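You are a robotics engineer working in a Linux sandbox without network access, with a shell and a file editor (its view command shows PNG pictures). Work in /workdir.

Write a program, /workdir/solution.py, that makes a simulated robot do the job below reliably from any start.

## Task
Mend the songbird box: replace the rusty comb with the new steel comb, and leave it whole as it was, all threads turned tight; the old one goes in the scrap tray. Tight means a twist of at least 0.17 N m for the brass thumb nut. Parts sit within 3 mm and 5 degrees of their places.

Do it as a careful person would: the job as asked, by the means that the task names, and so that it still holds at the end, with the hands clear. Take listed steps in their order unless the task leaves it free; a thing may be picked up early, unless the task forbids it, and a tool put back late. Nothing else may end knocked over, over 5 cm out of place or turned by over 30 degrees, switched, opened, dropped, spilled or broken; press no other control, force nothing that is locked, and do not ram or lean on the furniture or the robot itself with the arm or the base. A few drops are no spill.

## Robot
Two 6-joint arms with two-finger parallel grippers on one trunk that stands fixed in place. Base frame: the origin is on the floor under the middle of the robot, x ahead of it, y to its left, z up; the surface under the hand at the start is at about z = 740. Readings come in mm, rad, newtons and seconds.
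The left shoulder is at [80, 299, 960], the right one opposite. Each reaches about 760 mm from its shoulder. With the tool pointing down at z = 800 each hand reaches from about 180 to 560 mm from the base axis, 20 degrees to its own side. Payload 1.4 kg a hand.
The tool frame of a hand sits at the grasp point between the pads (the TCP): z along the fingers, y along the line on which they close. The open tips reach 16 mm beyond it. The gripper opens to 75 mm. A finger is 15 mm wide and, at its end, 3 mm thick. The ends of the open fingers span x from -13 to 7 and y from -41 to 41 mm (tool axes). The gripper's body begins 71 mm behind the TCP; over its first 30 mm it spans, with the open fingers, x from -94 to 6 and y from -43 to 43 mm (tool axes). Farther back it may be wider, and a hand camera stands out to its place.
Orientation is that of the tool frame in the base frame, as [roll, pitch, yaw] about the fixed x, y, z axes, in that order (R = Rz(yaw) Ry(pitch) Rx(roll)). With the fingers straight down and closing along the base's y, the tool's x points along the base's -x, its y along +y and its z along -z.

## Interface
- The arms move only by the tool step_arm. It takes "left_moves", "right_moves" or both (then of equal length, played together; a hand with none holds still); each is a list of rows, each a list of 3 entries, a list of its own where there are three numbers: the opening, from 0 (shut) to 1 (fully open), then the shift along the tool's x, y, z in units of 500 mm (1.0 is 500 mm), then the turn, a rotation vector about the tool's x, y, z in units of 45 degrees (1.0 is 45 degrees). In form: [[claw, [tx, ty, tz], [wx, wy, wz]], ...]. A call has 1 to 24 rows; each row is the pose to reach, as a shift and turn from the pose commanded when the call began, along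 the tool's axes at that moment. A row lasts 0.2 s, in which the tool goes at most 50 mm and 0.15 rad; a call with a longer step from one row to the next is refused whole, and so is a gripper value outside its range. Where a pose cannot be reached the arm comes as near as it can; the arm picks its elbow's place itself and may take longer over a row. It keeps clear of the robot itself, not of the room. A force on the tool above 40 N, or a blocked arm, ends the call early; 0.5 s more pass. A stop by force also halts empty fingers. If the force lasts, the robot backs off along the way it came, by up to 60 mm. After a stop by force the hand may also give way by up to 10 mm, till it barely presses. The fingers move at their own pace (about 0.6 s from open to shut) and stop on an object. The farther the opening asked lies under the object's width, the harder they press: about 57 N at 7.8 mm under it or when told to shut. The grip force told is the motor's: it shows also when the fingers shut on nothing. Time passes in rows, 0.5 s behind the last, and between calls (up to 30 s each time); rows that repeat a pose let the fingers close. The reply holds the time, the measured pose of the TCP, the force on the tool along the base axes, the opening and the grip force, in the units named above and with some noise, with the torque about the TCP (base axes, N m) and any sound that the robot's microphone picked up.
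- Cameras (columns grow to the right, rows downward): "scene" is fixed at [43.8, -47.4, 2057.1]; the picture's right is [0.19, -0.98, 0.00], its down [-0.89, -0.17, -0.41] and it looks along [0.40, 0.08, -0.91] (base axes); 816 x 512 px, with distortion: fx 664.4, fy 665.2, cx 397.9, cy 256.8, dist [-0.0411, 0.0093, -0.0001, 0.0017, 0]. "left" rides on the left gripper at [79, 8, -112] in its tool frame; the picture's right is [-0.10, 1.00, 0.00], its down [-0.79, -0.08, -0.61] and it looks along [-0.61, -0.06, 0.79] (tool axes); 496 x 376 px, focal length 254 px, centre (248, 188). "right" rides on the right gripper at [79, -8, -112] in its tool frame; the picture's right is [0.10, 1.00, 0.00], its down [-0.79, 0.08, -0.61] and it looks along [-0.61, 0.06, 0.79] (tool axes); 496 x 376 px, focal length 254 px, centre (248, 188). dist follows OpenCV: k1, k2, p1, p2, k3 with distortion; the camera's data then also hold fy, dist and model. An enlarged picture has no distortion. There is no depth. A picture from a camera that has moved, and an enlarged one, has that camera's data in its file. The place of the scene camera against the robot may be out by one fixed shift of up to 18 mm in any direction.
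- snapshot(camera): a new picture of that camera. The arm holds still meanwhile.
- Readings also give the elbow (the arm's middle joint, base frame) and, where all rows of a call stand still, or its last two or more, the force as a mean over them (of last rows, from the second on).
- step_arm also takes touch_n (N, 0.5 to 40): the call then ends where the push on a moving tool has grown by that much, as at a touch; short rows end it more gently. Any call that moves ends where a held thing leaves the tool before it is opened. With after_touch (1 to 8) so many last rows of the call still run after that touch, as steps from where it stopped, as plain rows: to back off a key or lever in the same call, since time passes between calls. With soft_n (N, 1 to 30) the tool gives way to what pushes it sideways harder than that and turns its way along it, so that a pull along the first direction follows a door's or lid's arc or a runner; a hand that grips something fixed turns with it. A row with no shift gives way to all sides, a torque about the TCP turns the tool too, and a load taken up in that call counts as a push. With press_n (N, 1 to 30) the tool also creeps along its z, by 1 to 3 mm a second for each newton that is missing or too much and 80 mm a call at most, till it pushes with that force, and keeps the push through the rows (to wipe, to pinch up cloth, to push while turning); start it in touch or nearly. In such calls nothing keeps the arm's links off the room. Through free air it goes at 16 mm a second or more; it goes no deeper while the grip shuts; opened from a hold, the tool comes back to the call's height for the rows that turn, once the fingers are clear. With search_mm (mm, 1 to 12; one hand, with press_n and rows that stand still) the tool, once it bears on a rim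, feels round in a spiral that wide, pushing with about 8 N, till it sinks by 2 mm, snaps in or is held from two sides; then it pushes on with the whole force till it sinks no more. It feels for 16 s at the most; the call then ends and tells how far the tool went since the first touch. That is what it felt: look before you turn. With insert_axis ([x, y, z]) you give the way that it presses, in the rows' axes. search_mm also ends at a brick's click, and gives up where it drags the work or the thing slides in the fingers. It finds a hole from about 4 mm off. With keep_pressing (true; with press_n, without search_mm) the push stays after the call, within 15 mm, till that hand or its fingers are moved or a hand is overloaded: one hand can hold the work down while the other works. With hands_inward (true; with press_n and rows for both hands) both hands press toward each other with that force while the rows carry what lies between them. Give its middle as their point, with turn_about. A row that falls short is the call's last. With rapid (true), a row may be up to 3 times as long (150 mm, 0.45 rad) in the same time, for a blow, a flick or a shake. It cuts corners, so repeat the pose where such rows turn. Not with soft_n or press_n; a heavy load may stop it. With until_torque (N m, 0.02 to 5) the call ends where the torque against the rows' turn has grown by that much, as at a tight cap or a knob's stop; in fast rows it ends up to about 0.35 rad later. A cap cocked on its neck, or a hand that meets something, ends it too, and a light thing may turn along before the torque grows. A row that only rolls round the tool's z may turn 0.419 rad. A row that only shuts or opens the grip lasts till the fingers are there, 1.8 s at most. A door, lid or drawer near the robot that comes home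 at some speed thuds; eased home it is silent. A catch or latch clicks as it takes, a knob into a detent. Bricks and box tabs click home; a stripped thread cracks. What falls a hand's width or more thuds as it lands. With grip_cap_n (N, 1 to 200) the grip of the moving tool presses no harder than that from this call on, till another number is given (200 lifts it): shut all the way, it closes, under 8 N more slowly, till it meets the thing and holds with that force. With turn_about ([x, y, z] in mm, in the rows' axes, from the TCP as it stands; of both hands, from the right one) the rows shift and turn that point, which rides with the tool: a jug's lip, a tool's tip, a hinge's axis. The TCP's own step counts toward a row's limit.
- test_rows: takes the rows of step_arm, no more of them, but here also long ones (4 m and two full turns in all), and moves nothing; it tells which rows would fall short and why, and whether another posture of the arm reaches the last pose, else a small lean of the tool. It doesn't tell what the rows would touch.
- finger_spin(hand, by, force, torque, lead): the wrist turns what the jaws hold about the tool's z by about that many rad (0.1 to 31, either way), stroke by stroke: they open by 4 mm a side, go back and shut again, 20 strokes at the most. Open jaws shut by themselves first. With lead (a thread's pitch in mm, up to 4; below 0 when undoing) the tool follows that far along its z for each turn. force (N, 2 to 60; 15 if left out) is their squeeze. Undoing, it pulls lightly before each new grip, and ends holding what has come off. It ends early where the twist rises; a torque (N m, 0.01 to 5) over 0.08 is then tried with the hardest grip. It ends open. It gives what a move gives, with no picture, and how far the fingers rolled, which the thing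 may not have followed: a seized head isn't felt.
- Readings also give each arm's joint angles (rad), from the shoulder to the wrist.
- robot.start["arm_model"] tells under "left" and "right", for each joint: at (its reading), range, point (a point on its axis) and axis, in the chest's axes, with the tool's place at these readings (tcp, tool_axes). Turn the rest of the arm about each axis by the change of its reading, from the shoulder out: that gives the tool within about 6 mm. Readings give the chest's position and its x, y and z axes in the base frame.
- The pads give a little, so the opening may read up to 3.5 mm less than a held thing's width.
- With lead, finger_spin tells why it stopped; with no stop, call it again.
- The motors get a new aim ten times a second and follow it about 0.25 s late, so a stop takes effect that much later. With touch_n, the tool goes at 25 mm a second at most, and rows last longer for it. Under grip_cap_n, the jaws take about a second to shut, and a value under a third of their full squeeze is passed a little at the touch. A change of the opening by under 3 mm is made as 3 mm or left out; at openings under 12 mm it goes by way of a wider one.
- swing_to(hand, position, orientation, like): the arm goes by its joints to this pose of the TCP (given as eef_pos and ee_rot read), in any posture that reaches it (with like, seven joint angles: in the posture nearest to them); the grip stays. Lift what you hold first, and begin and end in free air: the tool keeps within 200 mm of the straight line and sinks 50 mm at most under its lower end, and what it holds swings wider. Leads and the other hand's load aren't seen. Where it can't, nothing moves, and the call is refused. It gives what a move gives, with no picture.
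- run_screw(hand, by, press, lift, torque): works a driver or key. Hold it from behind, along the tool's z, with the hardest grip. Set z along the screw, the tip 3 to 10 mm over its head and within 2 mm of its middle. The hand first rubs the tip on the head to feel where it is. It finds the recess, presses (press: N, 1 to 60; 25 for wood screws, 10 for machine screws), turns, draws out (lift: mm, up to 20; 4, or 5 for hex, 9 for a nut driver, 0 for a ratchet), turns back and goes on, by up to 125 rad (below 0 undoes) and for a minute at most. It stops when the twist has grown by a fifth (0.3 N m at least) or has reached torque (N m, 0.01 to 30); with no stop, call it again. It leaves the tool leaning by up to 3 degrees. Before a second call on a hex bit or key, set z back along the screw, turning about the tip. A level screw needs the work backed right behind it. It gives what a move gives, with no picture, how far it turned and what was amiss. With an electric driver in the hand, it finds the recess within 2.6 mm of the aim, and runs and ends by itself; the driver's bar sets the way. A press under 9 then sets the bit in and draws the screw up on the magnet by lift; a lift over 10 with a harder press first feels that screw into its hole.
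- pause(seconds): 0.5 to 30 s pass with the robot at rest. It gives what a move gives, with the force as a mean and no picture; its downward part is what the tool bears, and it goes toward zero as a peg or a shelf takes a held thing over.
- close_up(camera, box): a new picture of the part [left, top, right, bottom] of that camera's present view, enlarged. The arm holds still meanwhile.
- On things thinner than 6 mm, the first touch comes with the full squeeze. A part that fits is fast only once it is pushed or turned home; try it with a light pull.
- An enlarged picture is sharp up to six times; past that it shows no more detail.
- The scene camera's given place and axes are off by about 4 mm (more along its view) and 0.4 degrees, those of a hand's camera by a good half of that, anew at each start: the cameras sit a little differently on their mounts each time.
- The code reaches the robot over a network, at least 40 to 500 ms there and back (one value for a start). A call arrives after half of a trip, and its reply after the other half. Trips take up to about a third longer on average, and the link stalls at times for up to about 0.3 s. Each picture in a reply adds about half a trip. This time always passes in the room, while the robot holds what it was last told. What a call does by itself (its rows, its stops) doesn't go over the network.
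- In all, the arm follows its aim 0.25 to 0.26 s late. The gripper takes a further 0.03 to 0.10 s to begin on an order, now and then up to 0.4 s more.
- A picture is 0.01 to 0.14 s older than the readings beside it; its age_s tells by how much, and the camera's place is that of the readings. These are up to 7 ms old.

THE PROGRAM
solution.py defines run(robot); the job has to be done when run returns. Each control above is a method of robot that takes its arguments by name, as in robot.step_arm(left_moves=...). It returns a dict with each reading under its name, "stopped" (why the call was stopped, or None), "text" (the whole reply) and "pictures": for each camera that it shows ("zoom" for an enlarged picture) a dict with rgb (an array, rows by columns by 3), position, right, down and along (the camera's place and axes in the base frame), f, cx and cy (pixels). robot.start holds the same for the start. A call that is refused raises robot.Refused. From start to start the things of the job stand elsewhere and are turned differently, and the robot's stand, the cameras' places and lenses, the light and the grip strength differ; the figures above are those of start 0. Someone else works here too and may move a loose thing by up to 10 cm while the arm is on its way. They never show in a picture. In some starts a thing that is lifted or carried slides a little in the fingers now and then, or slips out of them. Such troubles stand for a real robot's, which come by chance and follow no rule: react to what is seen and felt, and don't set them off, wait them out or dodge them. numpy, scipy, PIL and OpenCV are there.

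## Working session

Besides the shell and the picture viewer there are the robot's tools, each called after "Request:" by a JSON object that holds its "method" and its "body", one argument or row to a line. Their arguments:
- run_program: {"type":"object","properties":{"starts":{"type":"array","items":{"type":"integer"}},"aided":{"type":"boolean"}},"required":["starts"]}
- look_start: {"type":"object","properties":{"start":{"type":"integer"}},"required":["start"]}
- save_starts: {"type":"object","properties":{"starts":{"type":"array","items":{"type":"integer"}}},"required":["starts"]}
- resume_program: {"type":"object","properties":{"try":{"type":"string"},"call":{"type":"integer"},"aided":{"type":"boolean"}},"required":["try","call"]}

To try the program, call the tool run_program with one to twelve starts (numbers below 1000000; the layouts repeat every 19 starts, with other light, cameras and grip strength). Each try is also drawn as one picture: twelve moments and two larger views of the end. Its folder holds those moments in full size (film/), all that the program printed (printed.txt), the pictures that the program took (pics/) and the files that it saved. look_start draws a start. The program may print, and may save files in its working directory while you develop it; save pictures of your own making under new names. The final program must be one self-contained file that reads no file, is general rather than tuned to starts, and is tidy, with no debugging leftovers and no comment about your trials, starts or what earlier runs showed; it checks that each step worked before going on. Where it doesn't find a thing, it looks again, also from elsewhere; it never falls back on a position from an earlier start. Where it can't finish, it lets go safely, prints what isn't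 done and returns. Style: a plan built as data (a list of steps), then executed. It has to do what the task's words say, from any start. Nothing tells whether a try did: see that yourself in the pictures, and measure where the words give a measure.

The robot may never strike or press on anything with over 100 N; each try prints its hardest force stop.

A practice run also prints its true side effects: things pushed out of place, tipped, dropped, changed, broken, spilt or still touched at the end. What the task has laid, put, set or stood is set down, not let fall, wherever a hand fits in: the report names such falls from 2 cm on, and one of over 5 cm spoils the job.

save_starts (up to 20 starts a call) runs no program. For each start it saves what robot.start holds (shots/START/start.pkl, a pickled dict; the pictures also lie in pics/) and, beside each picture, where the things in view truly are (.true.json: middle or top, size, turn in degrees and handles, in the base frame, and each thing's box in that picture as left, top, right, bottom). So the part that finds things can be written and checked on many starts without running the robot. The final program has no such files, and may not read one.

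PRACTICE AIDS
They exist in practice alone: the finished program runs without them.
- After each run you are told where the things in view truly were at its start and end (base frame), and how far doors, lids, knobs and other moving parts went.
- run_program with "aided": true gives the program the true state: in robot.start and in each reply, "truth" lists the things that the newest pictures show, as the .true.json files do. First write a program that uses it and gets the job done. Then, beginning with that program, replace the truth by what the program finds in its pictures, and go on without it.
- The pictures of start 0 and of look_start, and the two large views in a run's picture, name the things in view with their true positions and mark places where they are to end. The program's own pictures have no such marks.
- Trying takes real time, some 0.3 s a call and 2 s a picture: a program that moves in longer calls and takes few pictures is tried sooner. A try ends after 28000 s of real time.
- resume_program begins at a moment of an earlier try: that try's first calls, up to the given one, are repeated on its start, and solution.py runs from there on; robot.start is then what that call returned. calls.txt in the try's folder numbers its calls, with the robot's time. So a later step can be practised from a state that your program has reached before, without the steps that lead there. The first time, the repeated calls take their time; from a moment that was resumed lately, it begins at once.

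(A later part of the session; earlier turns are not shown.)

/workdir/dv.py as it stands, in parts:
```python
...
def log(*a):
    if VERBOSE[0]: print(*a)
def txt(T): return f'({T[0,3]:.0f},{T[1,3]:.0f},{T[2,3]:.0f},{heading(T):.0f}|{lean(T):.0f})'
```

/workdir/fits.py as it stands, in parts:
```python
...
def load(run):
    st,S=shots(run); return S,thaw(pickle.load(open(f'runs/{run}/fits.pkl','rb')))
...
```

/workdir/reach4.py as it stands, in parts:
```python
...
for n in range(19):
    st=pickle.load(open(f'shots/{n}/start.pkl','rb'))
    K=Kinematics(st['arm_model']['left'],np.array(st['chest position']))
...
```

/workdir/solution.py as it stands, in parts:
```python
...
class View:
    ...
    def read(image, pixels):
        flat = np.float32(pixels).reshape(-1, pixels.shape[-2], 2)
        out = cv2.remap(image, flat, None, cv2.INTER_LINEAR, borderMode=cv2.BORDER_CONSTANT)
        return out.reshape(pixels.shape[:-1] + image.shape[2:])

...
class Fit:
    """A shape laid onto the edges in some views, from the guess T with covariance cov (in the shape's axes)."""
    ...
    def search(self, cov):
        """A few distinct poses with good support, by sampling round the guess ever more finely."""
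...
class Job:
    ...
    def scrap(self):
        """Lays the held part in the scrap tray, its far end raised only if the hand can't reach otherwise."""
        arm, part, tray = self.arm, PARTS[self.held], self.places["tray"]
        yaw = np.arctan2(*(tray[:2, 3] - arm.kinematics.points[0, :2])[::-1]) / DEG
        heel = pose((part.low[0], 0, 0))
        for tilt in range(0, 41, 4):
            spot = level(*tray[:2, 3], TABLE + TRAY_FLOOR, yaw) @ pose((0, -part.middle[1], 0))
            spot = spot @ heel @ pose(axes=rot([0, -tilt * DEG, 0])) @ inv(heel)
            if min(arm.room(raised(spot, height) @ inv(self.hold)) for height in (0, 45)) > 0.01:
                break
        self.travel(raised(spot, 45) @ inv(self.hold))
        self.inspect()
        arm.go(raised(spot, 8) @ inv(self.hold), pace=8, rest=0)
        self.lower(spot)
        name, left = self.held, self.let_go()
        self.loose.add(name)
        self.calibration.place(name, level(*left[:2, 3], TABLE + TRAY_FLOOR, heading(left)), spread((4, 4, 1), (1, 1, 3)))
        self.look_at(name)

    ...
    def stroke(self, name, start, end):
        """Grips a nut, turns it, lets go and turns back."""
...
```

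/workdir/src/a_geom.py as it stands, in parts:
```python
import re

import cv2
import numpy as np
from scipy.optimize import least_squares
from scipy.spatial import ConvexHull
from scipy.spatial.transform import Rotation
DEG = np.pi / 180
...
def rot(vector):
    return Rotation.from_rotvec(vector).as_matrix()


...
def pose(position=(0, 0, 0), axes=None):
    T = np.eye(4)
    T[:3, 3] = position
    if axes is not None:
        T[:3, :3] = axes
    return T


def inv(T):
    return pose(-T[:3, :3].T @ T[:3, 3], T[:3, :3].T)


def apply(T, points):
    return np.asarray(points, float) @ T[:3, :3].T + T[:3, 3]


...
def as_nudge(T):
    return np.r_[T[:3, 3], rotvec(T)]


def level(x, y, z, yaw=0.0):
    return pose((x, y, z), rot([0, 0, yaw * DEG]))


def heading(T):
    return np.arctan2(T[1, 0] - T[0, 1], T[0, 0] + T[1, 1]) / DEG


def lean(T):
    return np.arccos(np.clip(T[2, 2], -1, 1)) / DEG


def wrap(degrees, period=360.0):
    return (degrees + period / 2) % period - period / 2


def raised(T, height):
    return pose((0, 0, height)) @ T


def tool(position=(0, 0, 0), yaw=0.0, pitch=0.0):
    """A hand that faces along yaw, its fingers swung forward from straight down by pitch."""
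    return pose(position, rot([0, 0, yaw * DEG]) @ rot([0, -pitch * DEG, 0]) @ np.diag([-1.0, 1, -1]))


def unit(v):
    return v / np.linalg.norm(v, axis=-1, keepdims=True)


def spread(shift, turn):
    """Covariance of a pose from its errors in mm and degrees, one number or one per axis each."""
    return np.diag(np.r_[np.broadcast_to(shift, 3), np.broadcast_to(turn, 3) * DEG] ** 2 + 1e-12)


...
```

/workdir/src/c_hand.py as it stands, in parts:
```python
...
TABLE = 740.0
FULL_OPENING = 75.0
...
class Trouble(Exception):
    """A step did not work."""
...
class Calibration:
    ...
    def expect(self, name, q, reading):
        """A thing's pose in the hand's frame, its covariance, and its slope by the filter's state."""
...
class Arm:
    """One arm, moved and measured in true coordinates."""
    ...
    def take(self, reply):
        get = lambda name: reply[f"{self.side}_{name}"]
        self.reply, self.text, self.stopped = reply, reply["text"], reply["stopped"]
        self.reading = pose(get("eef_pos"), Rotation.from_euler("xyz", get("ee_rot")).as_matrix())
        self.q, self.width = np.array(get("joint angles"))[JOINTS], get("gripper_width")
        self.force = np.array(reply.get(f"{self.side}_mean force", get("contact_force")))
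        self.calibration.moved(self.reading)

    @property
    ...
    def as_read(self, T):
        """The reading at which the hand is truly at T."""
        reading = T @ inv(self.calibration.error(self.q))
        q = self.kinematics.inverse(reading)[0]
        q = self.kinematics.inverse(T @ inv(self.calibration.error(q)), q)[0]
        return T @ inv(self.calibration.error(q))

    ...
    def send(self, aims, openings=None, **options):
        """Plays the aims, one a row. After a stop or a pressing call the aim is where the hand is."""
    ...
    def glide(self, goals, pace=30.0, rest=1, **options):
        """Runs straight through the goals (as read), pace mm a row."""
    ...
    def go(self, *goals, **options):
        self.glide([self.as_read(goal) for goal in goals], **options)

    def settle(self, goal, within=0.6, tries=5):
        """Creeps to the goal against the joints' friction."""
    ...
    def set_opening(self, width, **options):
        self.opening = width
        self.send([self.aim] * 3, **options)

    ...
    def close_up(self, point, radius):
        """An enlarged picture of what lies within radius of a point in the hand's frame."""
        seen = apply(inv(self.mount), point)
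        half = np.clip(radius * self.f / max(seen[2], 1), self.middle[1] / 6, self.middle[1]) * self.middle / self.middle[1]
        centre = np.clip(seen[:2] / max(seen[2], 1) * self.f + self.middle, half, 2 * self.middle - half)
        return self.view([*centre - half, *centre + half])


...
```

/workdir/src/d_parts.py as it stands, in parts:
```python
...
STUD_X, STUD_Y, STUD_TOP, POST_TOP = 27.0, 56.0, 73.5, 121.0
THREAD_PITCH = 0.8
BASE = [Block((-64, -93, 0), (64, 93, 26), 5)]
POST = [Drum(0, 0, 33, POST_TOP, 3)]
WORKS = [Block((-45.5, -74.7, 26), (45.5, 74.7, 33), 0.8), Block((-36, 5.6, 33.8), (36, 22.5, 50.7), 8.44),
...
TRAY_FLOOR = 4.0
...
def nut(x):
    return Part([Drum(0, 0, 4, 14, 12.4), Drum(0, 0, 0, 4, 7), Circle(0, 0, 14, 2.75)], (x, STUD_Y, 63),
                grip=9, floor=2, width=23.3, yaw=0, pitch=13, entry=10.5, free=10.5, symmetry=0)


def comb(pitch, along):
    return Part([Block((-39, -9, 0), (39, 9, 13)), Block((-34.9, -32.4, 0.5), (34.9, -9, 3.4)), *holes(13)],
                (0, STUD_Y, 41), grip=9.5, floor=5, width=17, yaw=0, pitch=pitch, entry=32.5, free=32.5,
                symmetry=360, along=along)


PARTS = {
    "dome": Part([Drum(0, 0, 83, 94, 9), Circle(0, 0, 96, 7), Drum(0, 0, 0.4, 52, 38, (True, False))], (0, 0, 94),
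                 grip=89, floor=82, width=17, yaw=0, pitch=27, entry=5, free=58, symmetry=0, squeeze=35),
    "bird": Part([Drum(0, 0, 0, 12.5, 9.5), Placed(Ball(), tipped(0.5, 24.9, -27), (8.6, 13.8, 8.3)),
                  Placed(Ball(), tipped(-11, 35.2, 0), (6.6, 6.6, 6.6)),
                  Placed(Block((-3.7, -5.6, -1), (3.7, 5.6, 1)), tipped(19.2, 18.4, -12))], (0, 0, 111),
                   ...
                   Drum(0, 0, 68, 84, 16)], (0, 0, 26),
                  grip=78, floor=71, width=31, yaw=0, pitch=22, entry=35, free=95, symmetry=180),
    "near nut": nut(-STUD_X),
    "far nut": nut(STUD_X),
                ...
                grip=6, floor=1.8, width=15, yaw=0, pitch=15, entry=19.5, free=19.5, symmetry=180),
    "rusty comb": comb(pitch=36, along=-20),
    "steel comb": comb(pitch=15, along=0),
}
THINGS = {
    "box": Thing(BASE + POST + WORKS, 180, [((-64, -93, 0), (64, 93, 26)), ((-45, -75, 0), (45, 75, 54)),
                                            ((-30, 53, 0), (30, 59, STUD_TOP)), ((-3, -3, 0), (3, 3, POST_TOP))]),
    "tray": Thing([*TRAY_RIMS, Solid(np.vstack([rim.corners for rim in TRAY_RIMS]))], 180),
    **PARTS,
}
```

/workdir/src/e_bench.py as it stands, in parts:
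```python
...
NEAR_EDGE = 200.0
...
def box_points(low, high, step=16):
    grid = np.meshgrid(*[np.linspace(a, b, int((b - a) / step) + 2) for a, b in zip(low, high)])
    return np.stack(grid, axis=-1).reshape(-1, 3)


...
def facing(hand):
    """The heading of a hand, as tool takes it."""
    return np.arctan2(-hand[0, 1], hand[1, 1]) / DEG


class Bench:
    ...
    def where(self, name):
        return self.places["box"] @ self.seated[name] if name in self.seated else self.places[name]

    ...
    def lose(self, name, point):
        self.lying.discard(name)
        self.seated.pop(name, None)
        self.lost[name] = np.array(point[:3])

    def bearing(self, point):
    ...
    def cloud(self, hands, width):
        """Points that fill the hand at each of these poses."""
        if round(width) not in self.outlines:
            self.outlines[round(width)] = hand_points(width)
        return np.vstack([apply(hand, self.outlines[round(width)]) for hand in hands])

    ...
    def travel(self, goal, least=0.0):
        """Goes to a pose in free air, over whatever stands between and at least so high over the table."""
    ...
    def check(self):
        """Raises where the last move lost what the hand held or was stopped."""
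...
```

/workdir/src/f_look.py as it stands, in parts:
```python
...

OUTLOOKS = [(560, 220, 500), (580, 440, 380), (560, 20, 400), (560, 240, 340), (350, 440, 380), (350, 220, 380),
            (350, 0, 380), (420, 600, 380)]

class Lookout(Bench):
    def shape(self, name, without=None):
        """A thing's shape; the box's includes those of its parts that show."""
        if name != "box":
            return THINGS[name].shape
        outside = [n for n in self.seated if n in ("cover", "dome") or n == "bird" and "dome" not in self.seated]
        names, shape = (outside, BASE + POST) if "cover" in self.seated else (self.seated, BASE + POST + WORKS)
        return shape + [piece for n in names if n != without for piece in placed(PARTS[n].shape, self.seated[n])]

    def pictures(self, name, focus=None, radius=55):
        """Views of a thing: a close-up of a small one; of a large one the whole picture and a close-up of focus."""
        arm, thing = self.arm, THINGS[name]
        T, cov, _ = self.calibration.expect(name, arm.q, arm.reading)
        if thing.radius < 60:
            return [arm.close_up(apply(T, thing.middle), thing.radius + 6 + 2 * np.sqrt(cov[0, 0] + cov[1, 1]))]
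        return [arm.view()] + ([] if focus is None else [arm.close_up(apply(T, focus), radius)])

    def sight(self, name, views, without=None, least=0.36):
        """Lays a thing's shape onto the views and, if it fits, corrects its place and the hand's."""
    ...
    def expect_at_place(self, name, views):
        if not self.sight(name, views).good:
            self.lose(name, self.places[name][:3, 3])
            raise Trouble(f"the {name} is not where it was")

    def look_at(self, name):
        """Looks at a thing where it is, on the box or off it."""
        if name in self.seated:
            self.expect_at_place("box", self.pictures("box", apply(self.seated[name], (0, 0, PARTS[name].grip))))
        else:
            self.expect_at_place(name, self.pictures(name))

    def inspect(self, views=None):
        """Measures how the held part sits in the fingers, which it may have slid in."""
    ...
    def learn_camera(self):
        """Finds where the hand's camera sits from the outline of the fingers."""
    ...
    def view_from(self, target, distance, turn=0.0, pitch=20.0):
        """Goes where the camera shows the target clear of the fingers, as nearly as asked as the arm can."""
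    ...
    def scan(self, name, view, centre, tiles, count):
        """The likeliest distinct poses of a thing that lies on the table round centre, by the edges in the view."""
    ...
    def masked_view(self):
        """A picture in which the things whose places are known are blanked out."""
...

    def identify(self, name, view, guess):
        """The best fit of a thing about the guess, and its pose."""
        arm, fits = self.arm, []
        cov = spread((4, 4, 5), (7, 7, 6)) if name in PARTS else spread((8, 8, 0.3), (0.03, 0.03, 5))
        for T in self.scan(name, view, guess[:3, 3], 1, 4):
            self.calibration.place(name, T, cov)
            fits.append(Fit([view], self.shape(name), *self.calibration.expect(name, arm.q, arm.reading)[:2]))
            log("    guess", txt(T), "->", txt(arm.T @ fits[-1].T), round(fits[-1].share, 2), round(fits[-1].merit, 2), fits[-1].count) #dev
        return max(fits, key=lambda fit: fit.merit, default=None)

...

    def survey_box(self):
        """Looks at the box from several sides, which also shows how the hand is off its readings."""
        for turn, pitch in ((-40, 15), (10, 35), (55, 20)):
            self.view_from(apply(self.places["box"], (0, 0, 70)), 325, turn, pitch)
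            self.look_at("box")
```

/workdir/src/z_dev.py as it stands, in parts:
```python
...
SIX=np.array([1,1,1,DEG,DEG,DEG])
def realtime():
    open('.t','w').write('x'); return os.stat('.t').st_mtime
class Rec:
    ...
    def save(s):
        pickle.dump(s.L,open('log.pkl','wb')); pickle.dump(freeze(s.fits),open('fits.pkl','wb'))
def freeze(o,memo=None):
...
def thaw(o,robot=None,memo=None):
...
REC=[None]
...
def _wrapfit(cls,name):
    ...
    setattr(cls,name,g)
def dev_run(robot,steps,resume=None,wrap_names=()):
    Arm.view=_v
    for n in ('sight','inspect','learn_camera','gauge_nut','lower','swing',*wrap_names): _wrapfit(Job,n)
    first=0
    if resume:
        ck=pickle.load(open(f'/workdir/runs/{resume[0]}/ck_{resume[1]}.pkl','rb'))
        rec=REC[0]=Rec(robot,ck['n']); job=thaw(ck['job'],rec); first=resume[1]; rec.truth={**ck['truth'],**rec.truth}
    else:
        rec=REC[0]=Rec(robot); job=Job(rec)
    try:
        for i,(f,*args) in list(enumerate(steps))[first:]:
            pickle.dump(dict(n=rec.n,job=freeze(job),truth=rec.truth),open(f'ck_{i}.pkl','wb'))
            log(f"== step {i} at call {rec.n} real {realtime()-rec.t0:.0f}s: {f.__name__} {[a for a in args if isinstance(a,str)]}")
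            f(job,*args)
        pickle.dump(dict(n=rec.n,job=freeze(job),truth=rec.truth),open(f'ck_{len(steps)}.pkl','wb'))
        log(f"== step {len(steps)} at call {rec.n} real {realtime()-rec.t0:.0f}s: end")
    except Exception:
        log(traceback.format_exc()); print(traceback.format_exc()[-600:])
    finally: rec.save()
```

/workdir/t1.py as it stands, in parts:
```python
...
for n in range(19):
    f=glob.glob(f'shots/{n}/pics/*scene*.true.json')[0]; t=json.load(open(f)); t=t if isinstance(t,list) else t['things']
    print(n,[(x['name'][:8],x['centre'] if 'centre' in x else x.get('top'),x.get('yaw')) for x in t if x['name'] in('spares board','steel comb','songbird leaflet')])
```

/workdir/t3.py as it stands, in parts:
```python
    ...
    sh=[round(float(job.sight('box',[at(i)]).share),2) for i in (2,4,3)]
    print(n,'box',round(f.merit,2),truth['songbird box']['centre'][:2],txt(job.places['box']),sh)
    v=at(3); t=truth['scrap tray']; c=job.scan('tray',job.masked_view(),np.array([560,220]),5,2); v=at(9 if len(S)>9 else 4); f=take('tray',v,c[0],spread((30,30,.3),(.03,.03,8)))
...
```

```bash
cd /workdir && python - <<'E'
s=open('src/f_look.py').read()
i=s.index('    def identify('); j=s.index('    def survey_box(')
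s=s[:i]+'''    def identify(self, name, guess):
        """The best fit of a thing about the guess, in a close-up."""
        arm, thing, fits = self.arm, THINGS[name], []
        view = arm.close_up(apply(inv(arm.T) @ guess, thing.middle), 1.2 * thing.radius + 25)
        for T in self.scan(name, view, guess[:3, 3], 1, 4):
            self.suppose(name, T)
            fits.append(Fit([view], self.shape(name), *self.calibration.expect(name, arm.q, arm.reading)[:2]))
            log("    guess", txt(T), "->", txt(arm.T @ fits[-1].T), f"{fits[-1].merit:.2f}", fits[-1].count) #dev
            if fits[-1].merit > 0.62:
                break
        return max(fits, key=lambda fit: fit.merit, default=Fit([], [], guess, spread(1, 1), search=False))

    def suppose(self, name, T, loose=1.0):
        """Notes a thing as about at T; a part may lie askew, the box and the tray stand flat on the table."""
        if name in PARTS:
            self.calibration.place(name, T, spread((4, 4, 5), (7, 7, 6)))
        else:
            self.calibration.place(name, level(*T[:2, 3], TABLE, heading(T)), spread((8 * loose, 8 * loose, 0.3), (0.03, 0.03, 6)))

    def confirm(self, name, T):
        """Goes nearer and to another side, and takes the thing as found if it shows there too."""
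        middle = apply(T, THINGS[name].middle)
        self.suppose(name, T)
        self.lying.add(name)
        last = self.lost.pop(name)
        self.view_from(middle, 190 + 1.1 * THINGS[name].radius, turn=25 if middle[1] < self.shoulder[1] else -25)
        fit = self.identify(name, T)
        if fit.merit > (0.5 if name.endswith("comb") else 0.4):
            self.suppose(name, self.arm.T @ fit.T, loose=4)
            if self.sight(name, fit.views).good:
                return True
        self.lose(name, last)
        return False

    def find(self, name):
        """Searches the table for a thing, first where it was last seen."""
        last = self.lost.setdefault(name, None)
        outlooks = OUTLOOKS if last is None else [(*last[:2], 400)] + sorted(
            OUTLOOKS, key=lambda outlook: np.linalg.norm(last[:2] - outlook[:2]))
        if not self.held:
            self.arm.opening = 0
        for x, y, distance in outlooks:
            target, fits = np.array([x, y, TABLE]), []
            if self.view_from(target, distance, pitch=np.interp(x, (300, 560), (5, 25))):
                for guess in self.scan(name, self.masked_view(), target, 5, 6):
                    fits.append(self.identify(name, guess))
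                    if fits[-1].merit > 0.55:
                        break
            best = max(fits, key=lambda fit: fit.merit, default=None)
            if best and best.merit > 0.36 and self.confirm(name, self.arm.T @ best.T):
                return
        raise Trouble(f"the {name} is nowhere to be seen")

'''+s[j:]
s=s.replace('''OUTLOOKS = [(560, 220, 500), (580, 440, 380), (560, 20, 400), (560, 240, 340), (350, 440, 380), (350, 220, 380),
            (350, 0, 380), (420, 600, 380)]''','''OUTLOOKS = [(560, 220, 480), (580, 440, 380), (560, 20, 400), (560, 240, 340), (350, 440, 380), (350, 220, 380),
            (350, 0, 380), (420, 600, 380)]''')
open('src/f_look.py','w').write(s)
s=open('src/e_bench.py').read()
s=s.replace("        self.lost[name] = np.array(point[:3])\n","        self.lost[name] = point\n")
open('src/e_bench.py','w').write(s)
s=open('src/d_parts.py').read()
s=s.replace("grip=78, floor=71, width=31, yaw=0, pitch=22, entry=35, free=95, symmetry=180)","grip=78, floor=71, width=31, yaw=0, pitch=22, entry=35, free=95, symmetry=180)")
open('src/d_parts.py','w').write(s)
E
cat > src/g_handle.py <<'E'


# ---------------------------------------------------------------- taking and setting down

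class Handling(Lookout):
    def approach(self, name, grasp):
        """Brings the open fingers down round a part, looking at it on the way."""
        arm, part = self.arm, PARTS[name]
        above = part.high[2] - part.floor
        arm.opening = part.width + 13
        self.travel(raised(self.where(name) @ grasp, above + 35))
        self.look_at(name)
        for height, pace in ((above + 4, 15), (0, 8)):
            arm.go(raised(self.where(name) @ grasp, height), pace=pace)
            self.check()
            self.look_at(name)
        arm.settle(self.where(name) @ grasp, within=1.2, tries=3)

    def grip(self, name):
        arm, part = self.arm, PARTS[name]
        arm.set_opening(0, grip_cap_n=part.squeeze)
        if abs(arm.width - part.width) > 2.5:
            raise Trouble(f"the fingers missed the {name}")

    def carry(self, name, hand):
        """Notes that the part, gripped with the hand at that pose, is squared up by the pads and goes with them."""
        part, hold = PARTS[name], inv(hand) @ self.where(name)
        pinch = apply(hold, (0, 0, part.grip))
        across = hold[:3, 1] if name.endswith(("comb", "bar")) else unit([0, 1, 0] - hold[1, 2] * hold[:3, 2])
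        square = rot(np.cross(across, [0, np.sign(across[1]), 0]) / np.sinc(np.arccos(min(1, abs(across[1]))) / np.pi))
        self.held, self.hold = name, pose(pinch * [1, 0, 1], square) @ pose(-pinch) @ hold
        self.seated.pop(name, None)
        self.lying.discard(name)

    def lift(self, name, height):
        """Grips a part and lifts it straight up; the pull grows by steps till the part comes."""
        arm = self.arm
        self.grip(name)
        start = arm.T
        for pull in range(12, 110, 8):
            arm.go(raised(start, pull), pace=4, rest=2)
            if arm.T[2, 3] - start[2, 3] > 7 or arm.stopped:
                break
        else:
            arm.go(start, pace=8)
            raise Trouble(f"the {name} does not come off")
        self.carry(name, start)
        self.check()
        arm.go(raised(start, max(height, arm.T[2, 3] - start[2, 3])), pace=8)
        self.check()
        self.inspect()

    def take_off(self, name):
        part = PARTS[name]
        self.approach(name, part.grasp(part.yaw, part.pitch, along=part.along))
        self.lift(name, part.free + 15)

    def usable(self, hand, width, ignore=(), room=0.1, gap=8):
        """Whether the hand can go straight down to this pose, within its reach and clear of the things around."""
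        hands = [raised(hand, height) for height in (0, 45)]
        return self.gap(self.cloud(hands, width), ignore) > gap and all(self.arm.room(T) > room for T in hands)

    def choose_grasp(self, name):
        """The most natural way to take a part that lies on the table."""
        part, place = PARTS[name], self.where(name)
        bearing = self.bearing(place[:3, 3])
        turns = range(0, 360, 15) if part.symmetry == 0 else (0, 180)
        keeps_turn = name in ("steel comb", "bird", "cover", "bar")
        options = [(3 * abs(bank) + 4 * abs(skew) + abs(pitch - part.pitch) + abs(along - part.along)
                    + (70 * (turn != 0) if keeps_turn else abs(wrap(heading(place) + turn - bearing)) / 5),
                    part.yaw + turn + skew, pitch, bank, along)
                   for turn in turns for pitch in {part.pitch, 0, 22, 30, 36, 42} for bank in (0, -8, 8, -16, 16)
                   for skew in ((0, -15, 15, -30, 30) if name in ("bird", "cover") else (0,))
                   for along in ({part.along, -20, 0} if name.endswith(("comb", "bar")) else (0,))]
        for room, gap in ((0.12, 8), (0.02, 2)):
            for _, yaw, pitch, bank, along in sorted(options):
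                grasp = part.grasp(yaw, pitch, bank, along)
                if abs(wrap(heading(place) + yaw - bearing)) < 140 \
                        and self.cloud([place @ grasp], part.width + 13)[:, 2].min() > TABLE - 1 \
                        and self.usable(place @ grasp, part.width + 13, [name], room, gap):
                    return grasp
        raise Trouble(f"the {name} lies out of reach")

    def pick_up(self, name):
        self.approach(name, self.choose_grasp(name))
        self.lift(name, 25)

    def lower(self, goal, lag=5.0, most=25.0):
        """Lowers the held part to the goal and on till something bears it; tells by how much it ends above it."""
        arm, hand = self.arm, goal @ inv(self.hold)
        for depth in np.arange(lag + 2, most + 1, 5):
            arm.go(raised(hand, -depth), pace=4, rest=2)
            self.check()
            if arm.T[2, 3] - hand[2, 3] + depth > lag:
                break
        return arm.T[2, 3] - hand[2, 3]

    def let_go(self):
        """Eases off the push, opens and rises clear; gives the pose where the part was left."""
        arm, part = self.arm, PARTS[self.held]
        arm.glide([raised(arm.reading, -1)], pace=5)
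        left = arm.T @ self.hold
        arm.set_opening(part.width + 11)
        self.held = None
        arm.go(raised(arm.T, part.high[2] - part.floor + 12), pace=8)
        return left

    def set_down(self, spot):
        """Stands the held part at a spot on a level surface, and sees that it stands there."""
        name = self.held
        self.travel(raised(spot, 25) @ inv(self.hold))
        self.inspect()
        self.arm.go(raised(spot, 8) @ inv(self.hold), pace=8, rest=0)
        if self.lower(spot) > 9:
            raise Trouble(f"something is in the way of the {name}")
        left = self.let_go()
        self.lying.add(name)
        flat = spot[2, 3] == TABLE
        self.calibration.place(name, level(*left[:2, 3], TABLE if flat else TABLE + TRAY_FLOOR, heading(left)),
                               spread((4, 4, 0.2), (0.1, 0.1, 3)) if flat else spread((4, 4, 1), (1, 1, 3)))
        self.look_at(name)

    def lanes(self):
        """Points that the hand will sweep where it has to work low: at the comb's seat, the tray and the new comb."""
        old, new, tray = PARTS["rusty comb"], PARTS["steel comb"], self.places["tray"][:3, 3]
        hands = [self.places["box"] @ old.seat @ old.grasp(0, old.pitch, along=old.along),
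                 level(*tray, self.bearing(tray)) @ old.grasp(0, old.pitch, along=old.along)]
        if "steel comb" in self.lying:
            place = self.places["steel comb"]
            hands += [place @ new.grasp(turn, 40) for turn in (0, 180)
                      if abs(wrap(heading(place) + turn - self.bearing(place[:3, 3]))) < 110]
        return self.cloud(hands, 30)

    def parking(self, grasp=None):
        """A free spot for the held part, near the box and out of the hand's way; it also allows the given grasp."""
        part, lanes = PARTS[self.held], self.lanes()
        body, holds = box_points(part.low, part.high, 25), [inv(self.hold)] + ([] if grasp is None else [grasp])
        options = []
        for x, y, turn in itertools.product(range(250, 451, 25), range(-30, 571, 30), range(-90, 91, 30)):
            spot = level(x, y, TABLE, self.bearing(np.array([x, y])) + turn - facing(holds[0]))
            turns = [abs(wrap(facing(spot @ hand) - self.bearing(spot[:3, 3]))) for hand in holds]
            if max(turns) < 100:
                options.append((np.linalg.norm(spot[:2, 3] - self.places["box"][:2, 3]) + sum(turns), len(options), spot))
        for margin in (45, 25, 10):
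            for _, _, spot in sorted(options):
                points = apply(spot, body)
                if points[:, 0].min() > NEAR_EDGE and self.gap(points) > margin and part.gap(spot, lanes) > margin * 0.6 \
                        and all(self.usable(spot @ hand, part.width + 13, room=0.15, gap=margin * 0.6) for hand in holds):
                    return spot
        raise Trouble(f"there is no room to put the {self.held} down")

    def tray_spot(self):
        """The held comb's pose in the tray, its far end raised only if the hand can't reach otherwise."""
        part, middle = PARTS[self.held], self.places["tray"][:3, 3]
        back = level(0, 0, 0, -facing(inv(self.hold))) @ pose((0, -part.middle[1], 0))
        heel = pose((part.low[0], 0, 0))
        for tilt, turn in itertools.product(range(0, 33, 4), (0, -15, 15, -30, 30)):
            spot = level(*middle[:2], TABLE + TRAY_FLOOR, self.bearing(middle) + turn) \
                @ heel @ pose(axes=rot([0, -tilt * DEG, 0])) @ inv(heel) @ back
            if self.usable(spot @ inv(self.hold), part.width + 11, ["tray"], room=0.01):
                return spot
        raise Trouble("the tray is out of reach")
E
cat > src/h_fit.py <<'E'


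# ---------------------------------------------------------------- fitting parts on the box

class Fitting(Handling):
    def height_over(self, seat):
        return (inv(self.places["box"] @ seat) @ self.arm.T @ self.hold)[2, 3]

    def hand_over(self, seat, height):
        return raised(self.places["box"] @ seat, height) @ inv(self.hold)

    def seat_for_held(self, yaw=None):
        """The held part's seat; a round part's is turned so that the hand faces along yaw."""
        part = PARTS[self.held]
        turn = (part.yaw if yaw is None else yaw) - facing(inv(self.hold))
        return part.seat @ level(0, 0, 0, 0 if part.symmetry else turn)

    def held_handily(self):
        """Whether the held part can go on the box as it is gripped."""
        part, seat = PARTS[self.held], self.seat_for_held()
        hand = seat @ inv(self.hold)
        bank, pitch = np.arcsin(abs(hand[2, 1])) / DEG, np.arcsin(-hand[2, 0]) / DEG
        return abs(wrap(facing(hand) - part.yaw)) < 20 and bank < 10 and abs(pitch - part.pitch) < 12 \
            and all(self.arm.room(self.hand_over(seat, height)) > 0.05 for height in (0, part.free + 16))

    def line_up(self, seat):
        """Measures the box and the held part in the same pictures; the cover hides the box."""
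        part = PARTS[self.held]
        if self.held == "cover":
            self.inspect()
            return
        views = self.pictures("box", apply(seat, (0, 0, part.entry)), min(part.radius + 12, 60))
        self.inspect(views)
        self.expect_at_place("box", views)

    def peer_round(self, seat):
        """Measures the box from both sides of the held cover."""
        for side in (-1, 1):
            self.travel(self.hand_over(pose((-70, 175 * side, 0)) @ seat, PARTS["cover"].free))
            self.expect_at_place("box", [self.arm.view()])

    def feel_down(self, seat, depth):
        """Lowers the held part till it is within depth of its seat, circling ever wider where it catches."""
        arm, part, radii = self.arm, PARTS[self.held], [1.5, 2.5, 3.5, 5]
        height, caught = self.height_over(seat), False
        while height > depth:
            goal = arm.as_read(self.hand_over(seat, min(height, part.entry) - (7 if height > part.entry - 4 else 10)))
            if not caught:
                arm.glide([goal], pace=2.5, rest=2)
            elif radii:
                radius = radii.pop(0)
                arm.send([pose(radius * np.array([np.cos(a), np.sin(a), 0])) @ goal @ level(0, 0, 0, 0.4 * radius * np.sin(2 * a))
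                          for a in np.arange(11) * 0.75] + [goal] * 2)
            else:
                return False
            self.check()
            height, caught = self.height_over(seat), self.height_over(seat) > height - 1.5
            log(f"    height {height:.1f}") #dev
        return True

    def thread_on(self, seat, depth):
        """Brings the held part onto what takes it, till it is within depth of its seat."""
        arm, part = self.arm, PARTS[self.held]
        if self.held == "cover":
            self.peer_round(seat)
        self.travel(self.hand_over(seat, part.free + 16))
        self.line_up(seat)
        for attempt in range(3):
            arm.go(self.hand_over(seat, part.entry + 5), pace=8)
            self.check()
            self.line_up(seat)
            arm.settle(self.hand_over(seat, part.entry + 3), within=0.7, tries=4)
            if self.feel_down(seat, depth):
                return
        raise Trouble(f"the {self.held} does not go on")

    def snap_home(self, seat):
        """Pushes the held part ever harder till it is heard to take."""
        arm = self.arm
        for push in range(8, 125, 6):
            arm.go(self.hand_over(seat, -push), pace=3, rest=2)
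            if re.search("snap|click", arm.text):
                return
            self.check()
            if arm.force[2] > 33:
                break
        arm.go(self.hand_over(seat, 0), pace=6)
        raise Trouble(f"the {self.held} does not click home")

    def gauge(self, name, cov):
        """Measures a part on the box; gives its pose beside its seat, or None if it doesn't show there."""
        part, seat = PARTS[name], self.seated[name]
        views = self.pictures("box", apply(seat, part.middle), np.clip(part.radius + 12, 45, 60))
        box = self.sight("box", views, without=name)
        fit = Fit(views, part.shape, box.T @ seat, cov, [(self.shape("box", name), box.T)])
        log(f"    gauge {name} share {fit.share:.2f} n {fit.count}", as_nudge(inv(box.T @ seat) @ fit.T) / SIX) #dev
        return inv(box.T @ seat) @ fit.T if box.good and fit.share > 0.36 and fit.count > 40 else None

    def check_seat(self, name):
        """Sees that a part sits in its place, from a second side if it doesn't seem to."""
        part, seat = PARTS[name], self.seated[name]
        for turn in (None, -20, 35):
            if turn:
                self.view_from(apply(self.where(name), part.middle), 170 + 1.2 * part.radius, turn, 25)
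            off = self.gauge(name, spread((1.2, 1.2, 2), (1, 1, 3)))
            if off is not None and np.linalg.norm(off[:3, 3]) < 2.5 and lean(off) < 2.5 \
                    and (abs(heading(off)) < 3.5 or not part.symmetry):
                return
        if off is None:
            self.lose(name, self.where(name)[:3, 3])
        else:
            self.seated[name] = seat @ off
        raise Trouble(f"the {name} does not sit in its place")

    # ------------------------------------------------------------ the nuts

    def nut_pose(self, name, yaw, rise=0.0):
        part = PARTS[name]
        return raised(self.places["box"] @ self.seated.get(name, part.seat) @ part.grasp(yaw, part.pitch), rise)

    def nut_height(self, name):
        return self.seated[name][2, 3] - PARTS[name].seat[2, 3]

    def swing(self, name):
        """The widest range of headings through which the hand can turn a nut."""
        yaws = [yaw for yaw in range(-100, 91, 5) if self.arm.room(self.nut_pose(name, yaw)) > 0.13]
        if len(yaws) < 12:
            raise Trouble(f"the {name} is out of reach")
        return yaws[0], yaws[-1]

    def arc(self, name, start, end, step, rise=0.0):
        """The rows that turn the hand about a nut's axis; the last is repeated."""
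        shares = [*np.linspace(0, 1, int(abs(end - start) / step) + 2)[1:], 1]
        return [self.arm.as_read(self.nut_pose(name, start + share * (end - start), rise * share)) for share in shares]

    def gauge_nut(self, name):
        """Measures how high a nut stands on its stud."""
        off = self.gauge(name, spread((0.2, 0.2, 1.2), 0.1))
        if off is None:
            self.lose(name, self.where(name)[:3, 3])
            raise Trouble(f"the {name} is not on its stud")
        self.seated[name] = raised(self.seated[name], off[2, 3])
        log(f"    nut height {self.nut_height(name):.2f}") #dev

    def reach_round(self, name, start):
        """Sets the open fingers round a nut, facing along start."""
        part = PARTS[name]
        self.approach(name, part.grasp(0, part.pitch))
        for here, there in ((0, -start), (-start, start)) if start < 0 else ((0, start),):
            self.arm.send(self.arc(name, here, np.clip(there, *self.swing(name)), 20), rapid=True)
            self.gauge_nut(name)

    def swing_back(self, name, here, start):
        """Lets go of a nut and turns the hand back for the next stroke."""
        rows = [self.arm.as_read(self.nut_pose(name, here))] * 2 + self.arc(name, here, start, 24)
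        self.arm.send(rows, [0] + [PARTS[name].width + 11] * (len(rows) - 1), rapid=True)
        self.check()

    def unscrew(self, name):
        """Turns a nut off stroke by stroke; near the thread's end, a light pull after each tells whether it is free."""
        arm, (start, end) = self.arm, self.swing(name)
        rise = THREAD_PITCH * (end - start) / 360
        self.reach_round(name, start)
        for count in range(int(9 / rise)):
            turn = [arm.aim] + self.arc(name, start, end, 18, rise)
            arm.send(turn, [0] * len(turn), rapid=True, grip_cap_n=200)
            self.check()
            if abs(arm.width - PARTS[name].width) > 2.5:
                raise Trouble(f"the fingers missed the {name}")
            self.seated[name] = raised(self.seated[name], rise)
            loose = self.nut_height(name) > 4.3
            if loose:
                low = arm.T
                arm.go(raised(low, 13), pace=6, rest=2)
                if arm.T[2, 3] - low[2, 3] > 7:
                    self.carry(name, low)
                    arm.go(raised(low, 25), pace=8)
                    self.check()
                    self.inspect()
                    return
            self.swing_back(name, end, start)
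            if loose or count % 3 == 0:
                self.gauge_nut(name)
        raise Trouble(f"the {name} does not come off")

    def start_nut(self):
        """Sets the held nut on its stud and gives it a first turn."""
        arm, name, part = self.arm, self.held, PARTS[self.held]
        end, start = self.swing(name)
        seat = self.seat_for_held(start)
        self.thread_on(seat, 7.5)
        self.lower(self.places["box"] @ raised(seat, 4.5))
        turn = [arm.as_read(self.hand_over(seat @ level(0, 0, 0, a), 0)) for a in np.linspace(0, end - start, 20)]
        arm.send(turn + turn[-1:], rapid=True, until_torque=0.25)
        height, here = self.height_over(seat), facing(inv(self.places["box"]) @ arm.T)
        self.held, self.seated[name] = None, raised(part.seat, np.clip(height, 4, 5))
        self.swing_back(name, here, start)

    def wind(self, name, start, end):
        """One stroke that ends where the nut resists and then twists it up step by step; tells whether it is tight."""
        arm, tight = self.arm, False
        self.grip(name)
        arm.send(self.arc(name, start, end, 10, THREAD_PITCH * (end - start) / 360), rapid=True, until_torque=0.2)
        yaw = facing(inv(self.places["box"]) @ arm.T)
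        self.seated[name] = raised(self.seated[name], THREAD_PITCH * (yaw - start) / 360)
        resists = "torque" in (arm.stopped or "")
        while resists and yaw > end + 4 and not tight:
            yaw -= 6
            arm.glide([arm.as_read(self.nut_pose(name, yaw))], rest=3)
            self.check()
            tight = arm.torque[2] > TIGHT
        self.swing_back(name, yaw, yaw if tight else start)
        return tight

    def run_down(self, name):
        """Turns a nut that is on its stud down till it is tight."""
        end, start = self.swing(name)
        for count in range(int(8 * 360 / THREAD_PITCH / (start - end))):
            if count % 3 == 0:
                self.gauge_nut(name)
            if self.wind(name, start, end):
                self.gauge_nut(name)
                self.arm.go(raised(self.arm.T, 30), pace=8)
                if self.nut_height(name) < 2.2:
                    return
                break
        self.cocked.add(name)
        raise Trouble(f"the {name} does not run down its thread")
E
cat > src/y_plan.py <<'E'


# ---------------------------------------------------------------- the job

class Job(Fitting):
    """The steps of the job. Each can be begun again from wherever a trouble left it."""

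    def __init__(self, robot):
        super().__init__(robot)
        self.cocked = set()

    def get_ready(self):
        Arm(self.robot, "right").go(tool((280, -330, 1000)))
        self.arm.go(tool((300, 400, 1000)), tool((300, 420, 900), 50))
        self.learn_camera()
        self.arm.go(tool((300, 400, 1000)))

    def locate(self, name):
        if name not in self.lying:
            self.find(name)
        if name == "box":
            self.survey_box()

    def fetch(self, name):
        if name in self.lying:
            self.pick_up(name)
        elif name in self.seated:
            (self.unscrew if name.endswith("nut") else self.take_off)(name)

    def put_aside(self, name):
        self.fetch(name)
        self.set_down(self.parking())

    def scrap(self, name):
        self.fetch(name)
        self.view_from(self.places["tray"][:3, 3], 270, turn=25, pitch=28)
        self.look_at("tray")
        spot = self.tray_spot()
        self.travel(raised(spot, 45) @ inv(self.hold))
        self.look_at("tray")
        self.set_down(self.tray_spot())
        if np.any(np.abs(apply(inv(self.places["tray"]) @ self.where(name), PARTS[name].middle)[:2]) > (35, 25)):
            raise Trouble(f"the {name} is not in the tray")

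    def fetch_to_fit(self, name):
        """Takes a part, and takes it anew from the table if the first grip doesn't suit the box."""
        part = PARTS[name]
        self.fetch(name)
        if not self.held_handily():
            self.set_down(self.parking(part.grasp(part.yaw, part.pitch)))
            self.pick_up(name)

    def put_on(self, name):
        self.fetch_to_fit(name)
        seat = self.seat_for_held()
        if name == "bird":
            self.thread_on(seat, 6)
            self.snap_home(seat)
        else:
            self.thread_on(seat, 2.8)
            self.lower(self.places["box"] @ seat)
        self.let_go()
        self.seated[name] = seat
        self.check_seat(name)

    def screw_on(self, name):
        if name in self.seated and name not in self.cocked:
            self.reach_round(name, self.swing(name)[1])
        else:
            self.fetch_to_fit(name)
            self.cocked.discard(name)
            self.start_nut()
        self.run_down(name)

    def withdraw(self):
        self.travel(tool((300, 400, 1000)))

    def get_clear(self):
        """Brings the hand straight up out of whatever it was at, with what it holds or else open."""
        arm = self.arm
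        if not self.held:
            arm.glide([arm.reading], pace=6)
            arm.set_opening(min(FULL_OPENING, max(arm.width, 17) + 11))
        rise = 15 + (PARTS[self.held].free if self.held else 45)
        if arm.T[2, 3] < TABLE + 260:
            arm.go(raised(arm.T, rise), pace=8)

    def recover(self):
        self.get_clear()
        for name in sorted(self.lost, key=list(THINGS).index):
            self.find(name)

    def stand_down(self):
        """Puts down what the hand holds and takes the hand away."""
        for action in (self.get_clear, lambda: self.held and self.set_down(self.parking()), self.withdraw):
            with contextlib.suppress(Trouble, self.robot.Refused):
                action()


PLAN = [
    ("get the arms and the hand's camera ready", Job.get_ready),
    *[(f"find the {name}", Job.locate, name) for name in ("box", "tray", "steel comb")],
    *[(f"take the {name} off", Job.put_aside, name) for name in ("dome", "bird", "cover", "near nut", "far nut", "bar")],
    ("put the rusty comb in the scrap tray", Job.scrap, "rusty comb"),
    *[(f"put the {name} on", Job.put_on, name) for name in ("steel comb", "bar")],
    *[(f"turn the {name} on tight", Job.screw_on, name) for name in ("far nut", "near nut")],
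    *[(f"put the {name} on", Job.put_on, name) for name in ("cover", "bird", "dome")],
    ("take the hand clear", Job.withdraw),
]
ATTEMPTS = 5


def attempt(job, text, action, *arguments):
    """Does one step, again after a trouble; tells whether it was done."""
    for count in range(ATTEMPTS):
        try:
            if count:
                job.recover()
            action(job, *arguments)
            return True
        except (Trouble, job.robot.Refused) as trouble:
            print(f"{text}: {trouble}")
            log("!! TROUBLE", text, trouble) #dev
    return False


def run(robot):
    job = Job(robot)
    for index, step in enumerate(PLAN):
        if not attempt(job, *step):
            job.stand_down()
            print("Not done:", "; ".join(text for text, *_ in PLAN[index:]))
            return
    print("The box is mended and whole, and the rusty comb lies in the scrap tray.")
E
python - <<'E'
import re
s=open('/workdir/src/a_geom.py').read()
s=s.replace("import re\n","import contextlib\nimport itertools\nimport re\n",1).replace("from scipy.optimize import least_squares\n","")
open('/workdir/src/a_geom.py','w').write(s)
s=open('/workdir/src/c_hand.py').read()
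s=s.replace('''get("contact_force")))
''','''get("contact_force")))
        self.torque = np.array(get("ft_torque"))
''')
open('/workdir/src/c_hand.py','w').write(s)
s=open('/workdir/src/d_parts.py').read()
s=s.replace("THREAD_PITCH = 0.8\n","THREAD_PITCH = 0.8\nTIGHT = 0.33  # N m as read: the 0.17 asked for, with room for the wrist's friction\n")
open('/workdir/src/d_parts.py','w').write(s)
s=open('/workdir/src/z_dev.py').read()
i=s.index('def dev_run(')
s=s[:i]+'''def txt(T): return f'({T[0,3]:.0f},{T[1,3]:.0f},{T[2,3]:.0f},{heading(T):.0f}|{lean(T):.0f})'
def dev_run(robot,steps,resume=None,until=None):
    Arm.view=_v
    for n in ('sight','inspect','learn_camera','lower'): _wrapfit(Job,n)
    for n in ('parking','tray_spot'):
        def g(self,*a,f=getattr(Job,n),n=n):
            t=time.process_time(); r=f(self,*a); log(f"  {n} -> {txt(r)} hand {facing(r@inv(self.hold)):.0f} {time.process_time()-t:.1f}s"); return r
        setattr(Job,n,g)
    first=0
    if resume:
        ck=pickle.load(open(f'/workdir/runs/{resume[0]}/ck_{resume[1]}.pkl','rb'))
        rec=REC[0]=Rec(robot,ck['n']); job=thaw(ck['job'],rec); first=int(str(resume[1]).split('r')[0]); job.outlines={}
    else:
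        rec=REC[0]=Rec(robot); job=Job(rec)
    now=[first]; rcv=Job.recover
    def ck(tag,text):
        job.outlines={}; pickle.dump(dict(n=rec.n,job=freeze(job)),open(f'ck_{tag}.pkl','wb'))
        log(f"== step {tag} at call {rec.n} real {realtime()-rec.t0:.0f}s cpu {time.process_time():.0f}s: {text}")
    def recover(self): ck(f'{now[0]}r{rec.n}','recover'); rcv(self)
    Job.recover=recover
    try:
        if resume and 'r' in str(resume[1]):
            try: job.recover()
            except Trouble as e: log('!! TROUBLE',e)
        for i,step in list(enumerate(steps))[first:until]:
            now[0]=i; ck(i,step[0])
            if not attempt(job,*step):
                job.stand_down(); print('NOT DONE',step[0]); break
        else: ck(i+1,'end'); print('done')
    except Exception:
        log(traceback.format_exc()); print(traceback.format_exc()[-600:])
    finally: rec.save()
'''
open('/workdir/src/z_dev.py','w').write(s)
E
cat > dev.sh <<'E'
# sh dev.sh [RESUME tuple] [until]
cd /workdir; cat src/[a-y]_*.py src/z_dev.py > solution.py; echo "def run(robot): dev_run(robot,PLAN,${1:-None},${2:-None})" >> solution.py; python -c "import ast;ast.parse(open('solution.py').read())"
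E
cat > build.sh <<'E'
cd /workdir; cat src/[a-y]_*.py | grep -v '#dev$' > solution.py; python -c "import ast;ast.parse(open('solution.py').read())"
E
cat > t6.py <<'E'
"offline: parking spots, grasps and tray spots for all layouts"
from dv import *
import sys
class R: pass
def truth_of(n):
    t=json.load(open(glob.glob(f'shots/{n}/pics/*scene*.true.json')[0])); t=t if isinstance(t,list) else t['things']
    return {x['name']:x for x in t if 'centre' in x}
for n in eval(sys.argv[1]):
    r=R(); r.start=pickle.load(open(f'shots/{n}/start.pkl','rb')); job=Job(r); t=truth_of(n); c=job.calibration; t0=time.time()
    c.place('box',level(*t['songbird box']['centre'][:2],740),spread(1,1)); c.place('tray',level(*t['scrap tray']['centre'][:2],740,t['scrap tray']['yaw']+90),spread(1,1))
    s=t['steel comb']; c.place('steel comb',level(*s['centre'][:2],s['centre'][2]-6.5,s['yaw']+90)@pose((0,11.7,0)),spread(1,1)); job.lying={'box','tray','steel comb'}
    out=[]
    def hold(name,g): job.held,job.hold=name,inv(g); job.seated.pop(name,None); job.lying.discard(name)
    def put(spot): name=job.held; c.place(name,spot,spread(1,1)); job.lying.add(name); job.held=None
    try:
        for name in ("dome", "bird", "cover", "near nut", "far nut", "bar"):
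            p=PARTS[name]; hold(name,p.grasp(p.yaw,p.pitch)); sp=job.parking(); out.append(f"{name[:4]}({sp[0,3]:.0f},{sp[1,3]:.0f},{facing(sp@inv(job.hold)):.0f})"); put(sp)
        p=PARTS['rusty comb']; hold('rusty comb',p.grasp(0,p.pitch,along=p.along)); sp=job.tray_spot(); out.append('tray'+txt(sp)); put(sp)
        g=job.choose_grasp('steel comb'); hold('steel comb',g); out.append(f"comb yaw {facing(g):.0f} pitch {np.arcsin(-g[2,0])/DEG:.0f} bank {np.arcsin(g[2,1])/DEG:.0f} x {g[0,3]:.0f} {job.held_handily()}")
        if not job.held_handily(): sp=job.parking(PARTS['steel comb'].grasp(0,15)); out.append(txt(sp))
    except Trouble as e: out.append(str(e))
    print(n,txt(job.places['box'])[:8],*out,f'{time.time()-t0:.0f}s')
E
python t6.py "range(19)"
```

```text
0 (530,190 dome(350,150,-27) bird(400,270,-5) cove(375,420,21) near(450,0,-8) far (375,-30,-46) bar(275,270,22) tray(598,-6,744,-31|0) comb yaw -0 pitch 30 bank 0 x -7 False (275,30,740,-51|0) 1s
1 (530,140 dome(350,90,-36) bird(400,210,-15) cove(375,360,11) near(450,-30,-100) far (300,-30,-54) bar(250,180,-32) tray(613,-34,744,-17|0) comb yaw 180 pitch 30 bank 0 x 7 False (250,330,740,-81|0) 1s
2 (530,140 dome(350,90,-36) bird(400,210,-15) cove(275,270,-8) near(450,-30,-100) far (425,300,-60) bar(300,-30,-54) tray(606,-58,744,-19|0) comb yaw -0 pitch 22 bank 0 x -5 True 1s
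3 (530,140 dome(350,90,-36) bird(400,210,-15) cove(450,360,9) near(450,-30,-100) far (300,240,-14) bar(250,180,-32) tray(608,-60,744,-19|0) comb yaw -0 pitch -0 bank -8 x 0 False (275,-30,740,-57|0) 1s
4 (480,190 dome(325,150,0) bird(350,270,-6) cove(300,-30,-54) near(425,360,9) far (350,360,12) bar(400,450,24) tray(569,-10,744,-17|0) comb yaw 180 pitch 15 bank 0 x 3 False (275,360,740,-74|0) 1s
5 (480,190 dome(300,120,-37) bird(350,240,-12) cove(425,420,18) near(300,330,7) far (425,-30,-72) bar(325,-30,-21) tray(555,-1,744,-17|0) comb yaw -0 pitch 30 bank 0 x -7 False (250,510,740,48|0) 1s
6 (530,140 dome(350,90,-36) bird(400,210,-15) cove(400,360,10) near(450,-30,-100) far (300,-30,-54) bar(275,240,-16) tray(626,-24,744,-16|0) comb yaw 180 pitch 15 bank 0 x 3 False (250,360,740,108|0) 1s
7 (530,140 dome(350,90,-36) bird(400,210,-15) cove(275,270,-8) near(450,-30,-100) far (425,300,-60) bar(300,-30,-54) tray(590,-55,744,-20|0) comb yaw -0 pitch 22 bank 0 x -5 True 1s
8 (530,140 dome(350,90,-36) bird(400,210,-15) cove(400,360,10) near(450,-30,-100) far (300,-30,-54) bar(275,240,-16) tray(609,-54,744,-19|0) comb yaw -0 pitch 30 bank 0 x -7 False (400,540,740,35|0) 1s
9 (480,240 dome(300,180,-27) bird(350,330,6) cove(400,480,28) near(425,60,-3) far (275,390,23) bar(450,-30,-40) tray(569,68,744,-11|0) comb yaw 180 pitch 42 bank 0 x 10 False (325,30,740,-136|0) 3s
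10 (530,140 dome(350,90,-36) bird(400,210,-15) cove(275,270,-8) near(450,300,-60) far (450,-30,-100) bar(300,-30,-54) tray(605,-64,744,-20|0) comb yaw 180 pitch 15 bank 0 x 3 False (450,420,740,107|0) 1s
11 (530,190 dome(350,150,-27) bird(400,270,-5) cove(350,420,22) near(450,0,-8) far (375,-30,-46) bar(275,30,-51) tray(599,-14,744,-31|0) comb yaw 180 pitch 30 bank 0 x 7 False (450,540,740,122|0) 1s
12 (480,240 dome(300,180,-27) bird(350,330,6) cove(400,480,28) near(425,0,-39) far (275,390,23) bar(350,60,20) tray(563,31,744,-29|0) comb yaw 180 pitch 30 bank 0 x 7 False (250,-30,740,30|0) 2s
13 (530,140 dome(350,90,-36) bird(400,210,-15) cove(400,360,10) near(450,-30,-100) far (300,-30,-54) bar(275,240,-16) tray(609,-62,744,-19|0) comb yaw -0 pitch 15 bank 0 x -3 True 1s
14 (530,190 dome(350,150,-27) bird(400,270,-5) cove(450,420,17) near(450,0,-8) far (325,330,6) bar(375,-30,-46) tray(610,12,744,-14|0) comb yaw -0 pitch 30 bank 0 x -7 False (250,60,740,-52|0) 1s
15 (530,190 dome(350,150,-27) bird(400,270,-5) cove(375,-30,-46) near(450,360,9) far (375,360,11) bar(450,450,21) the tray is out of reach 1s
16 (480,190 dome(300,120,-37) bird(350,240,-12) cove(325,420,24) near(400,-30,-14) far (250,240,13) bar(275,0,-24) tray(550,-7,744,-18|0) comb yaw -0 pitch 15 bank 0 x -3 True 1s
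17 (530,190 dome(350,150,-27) bird(400,270,-5) cove(425,420,18) near(450,0,-8) far (300,300,-0) bar(375,-30,-46) tray(614,-15,744,-31|0) comb yaw 180 pitch 42 bank 0 x 10 False (250,-30,740,30|0) 1s
18 (530,190 dome(350,150,-27) bird(400,270,-5) cove(425,420,18) near(450,0,-8) far (300,300,-0) bar(375,-30,-46) tray(618,-12,744,-15|0) comb yaw 180 pitch 15 bank -8 x 3 False (275,420,740,119|0) 2s
```

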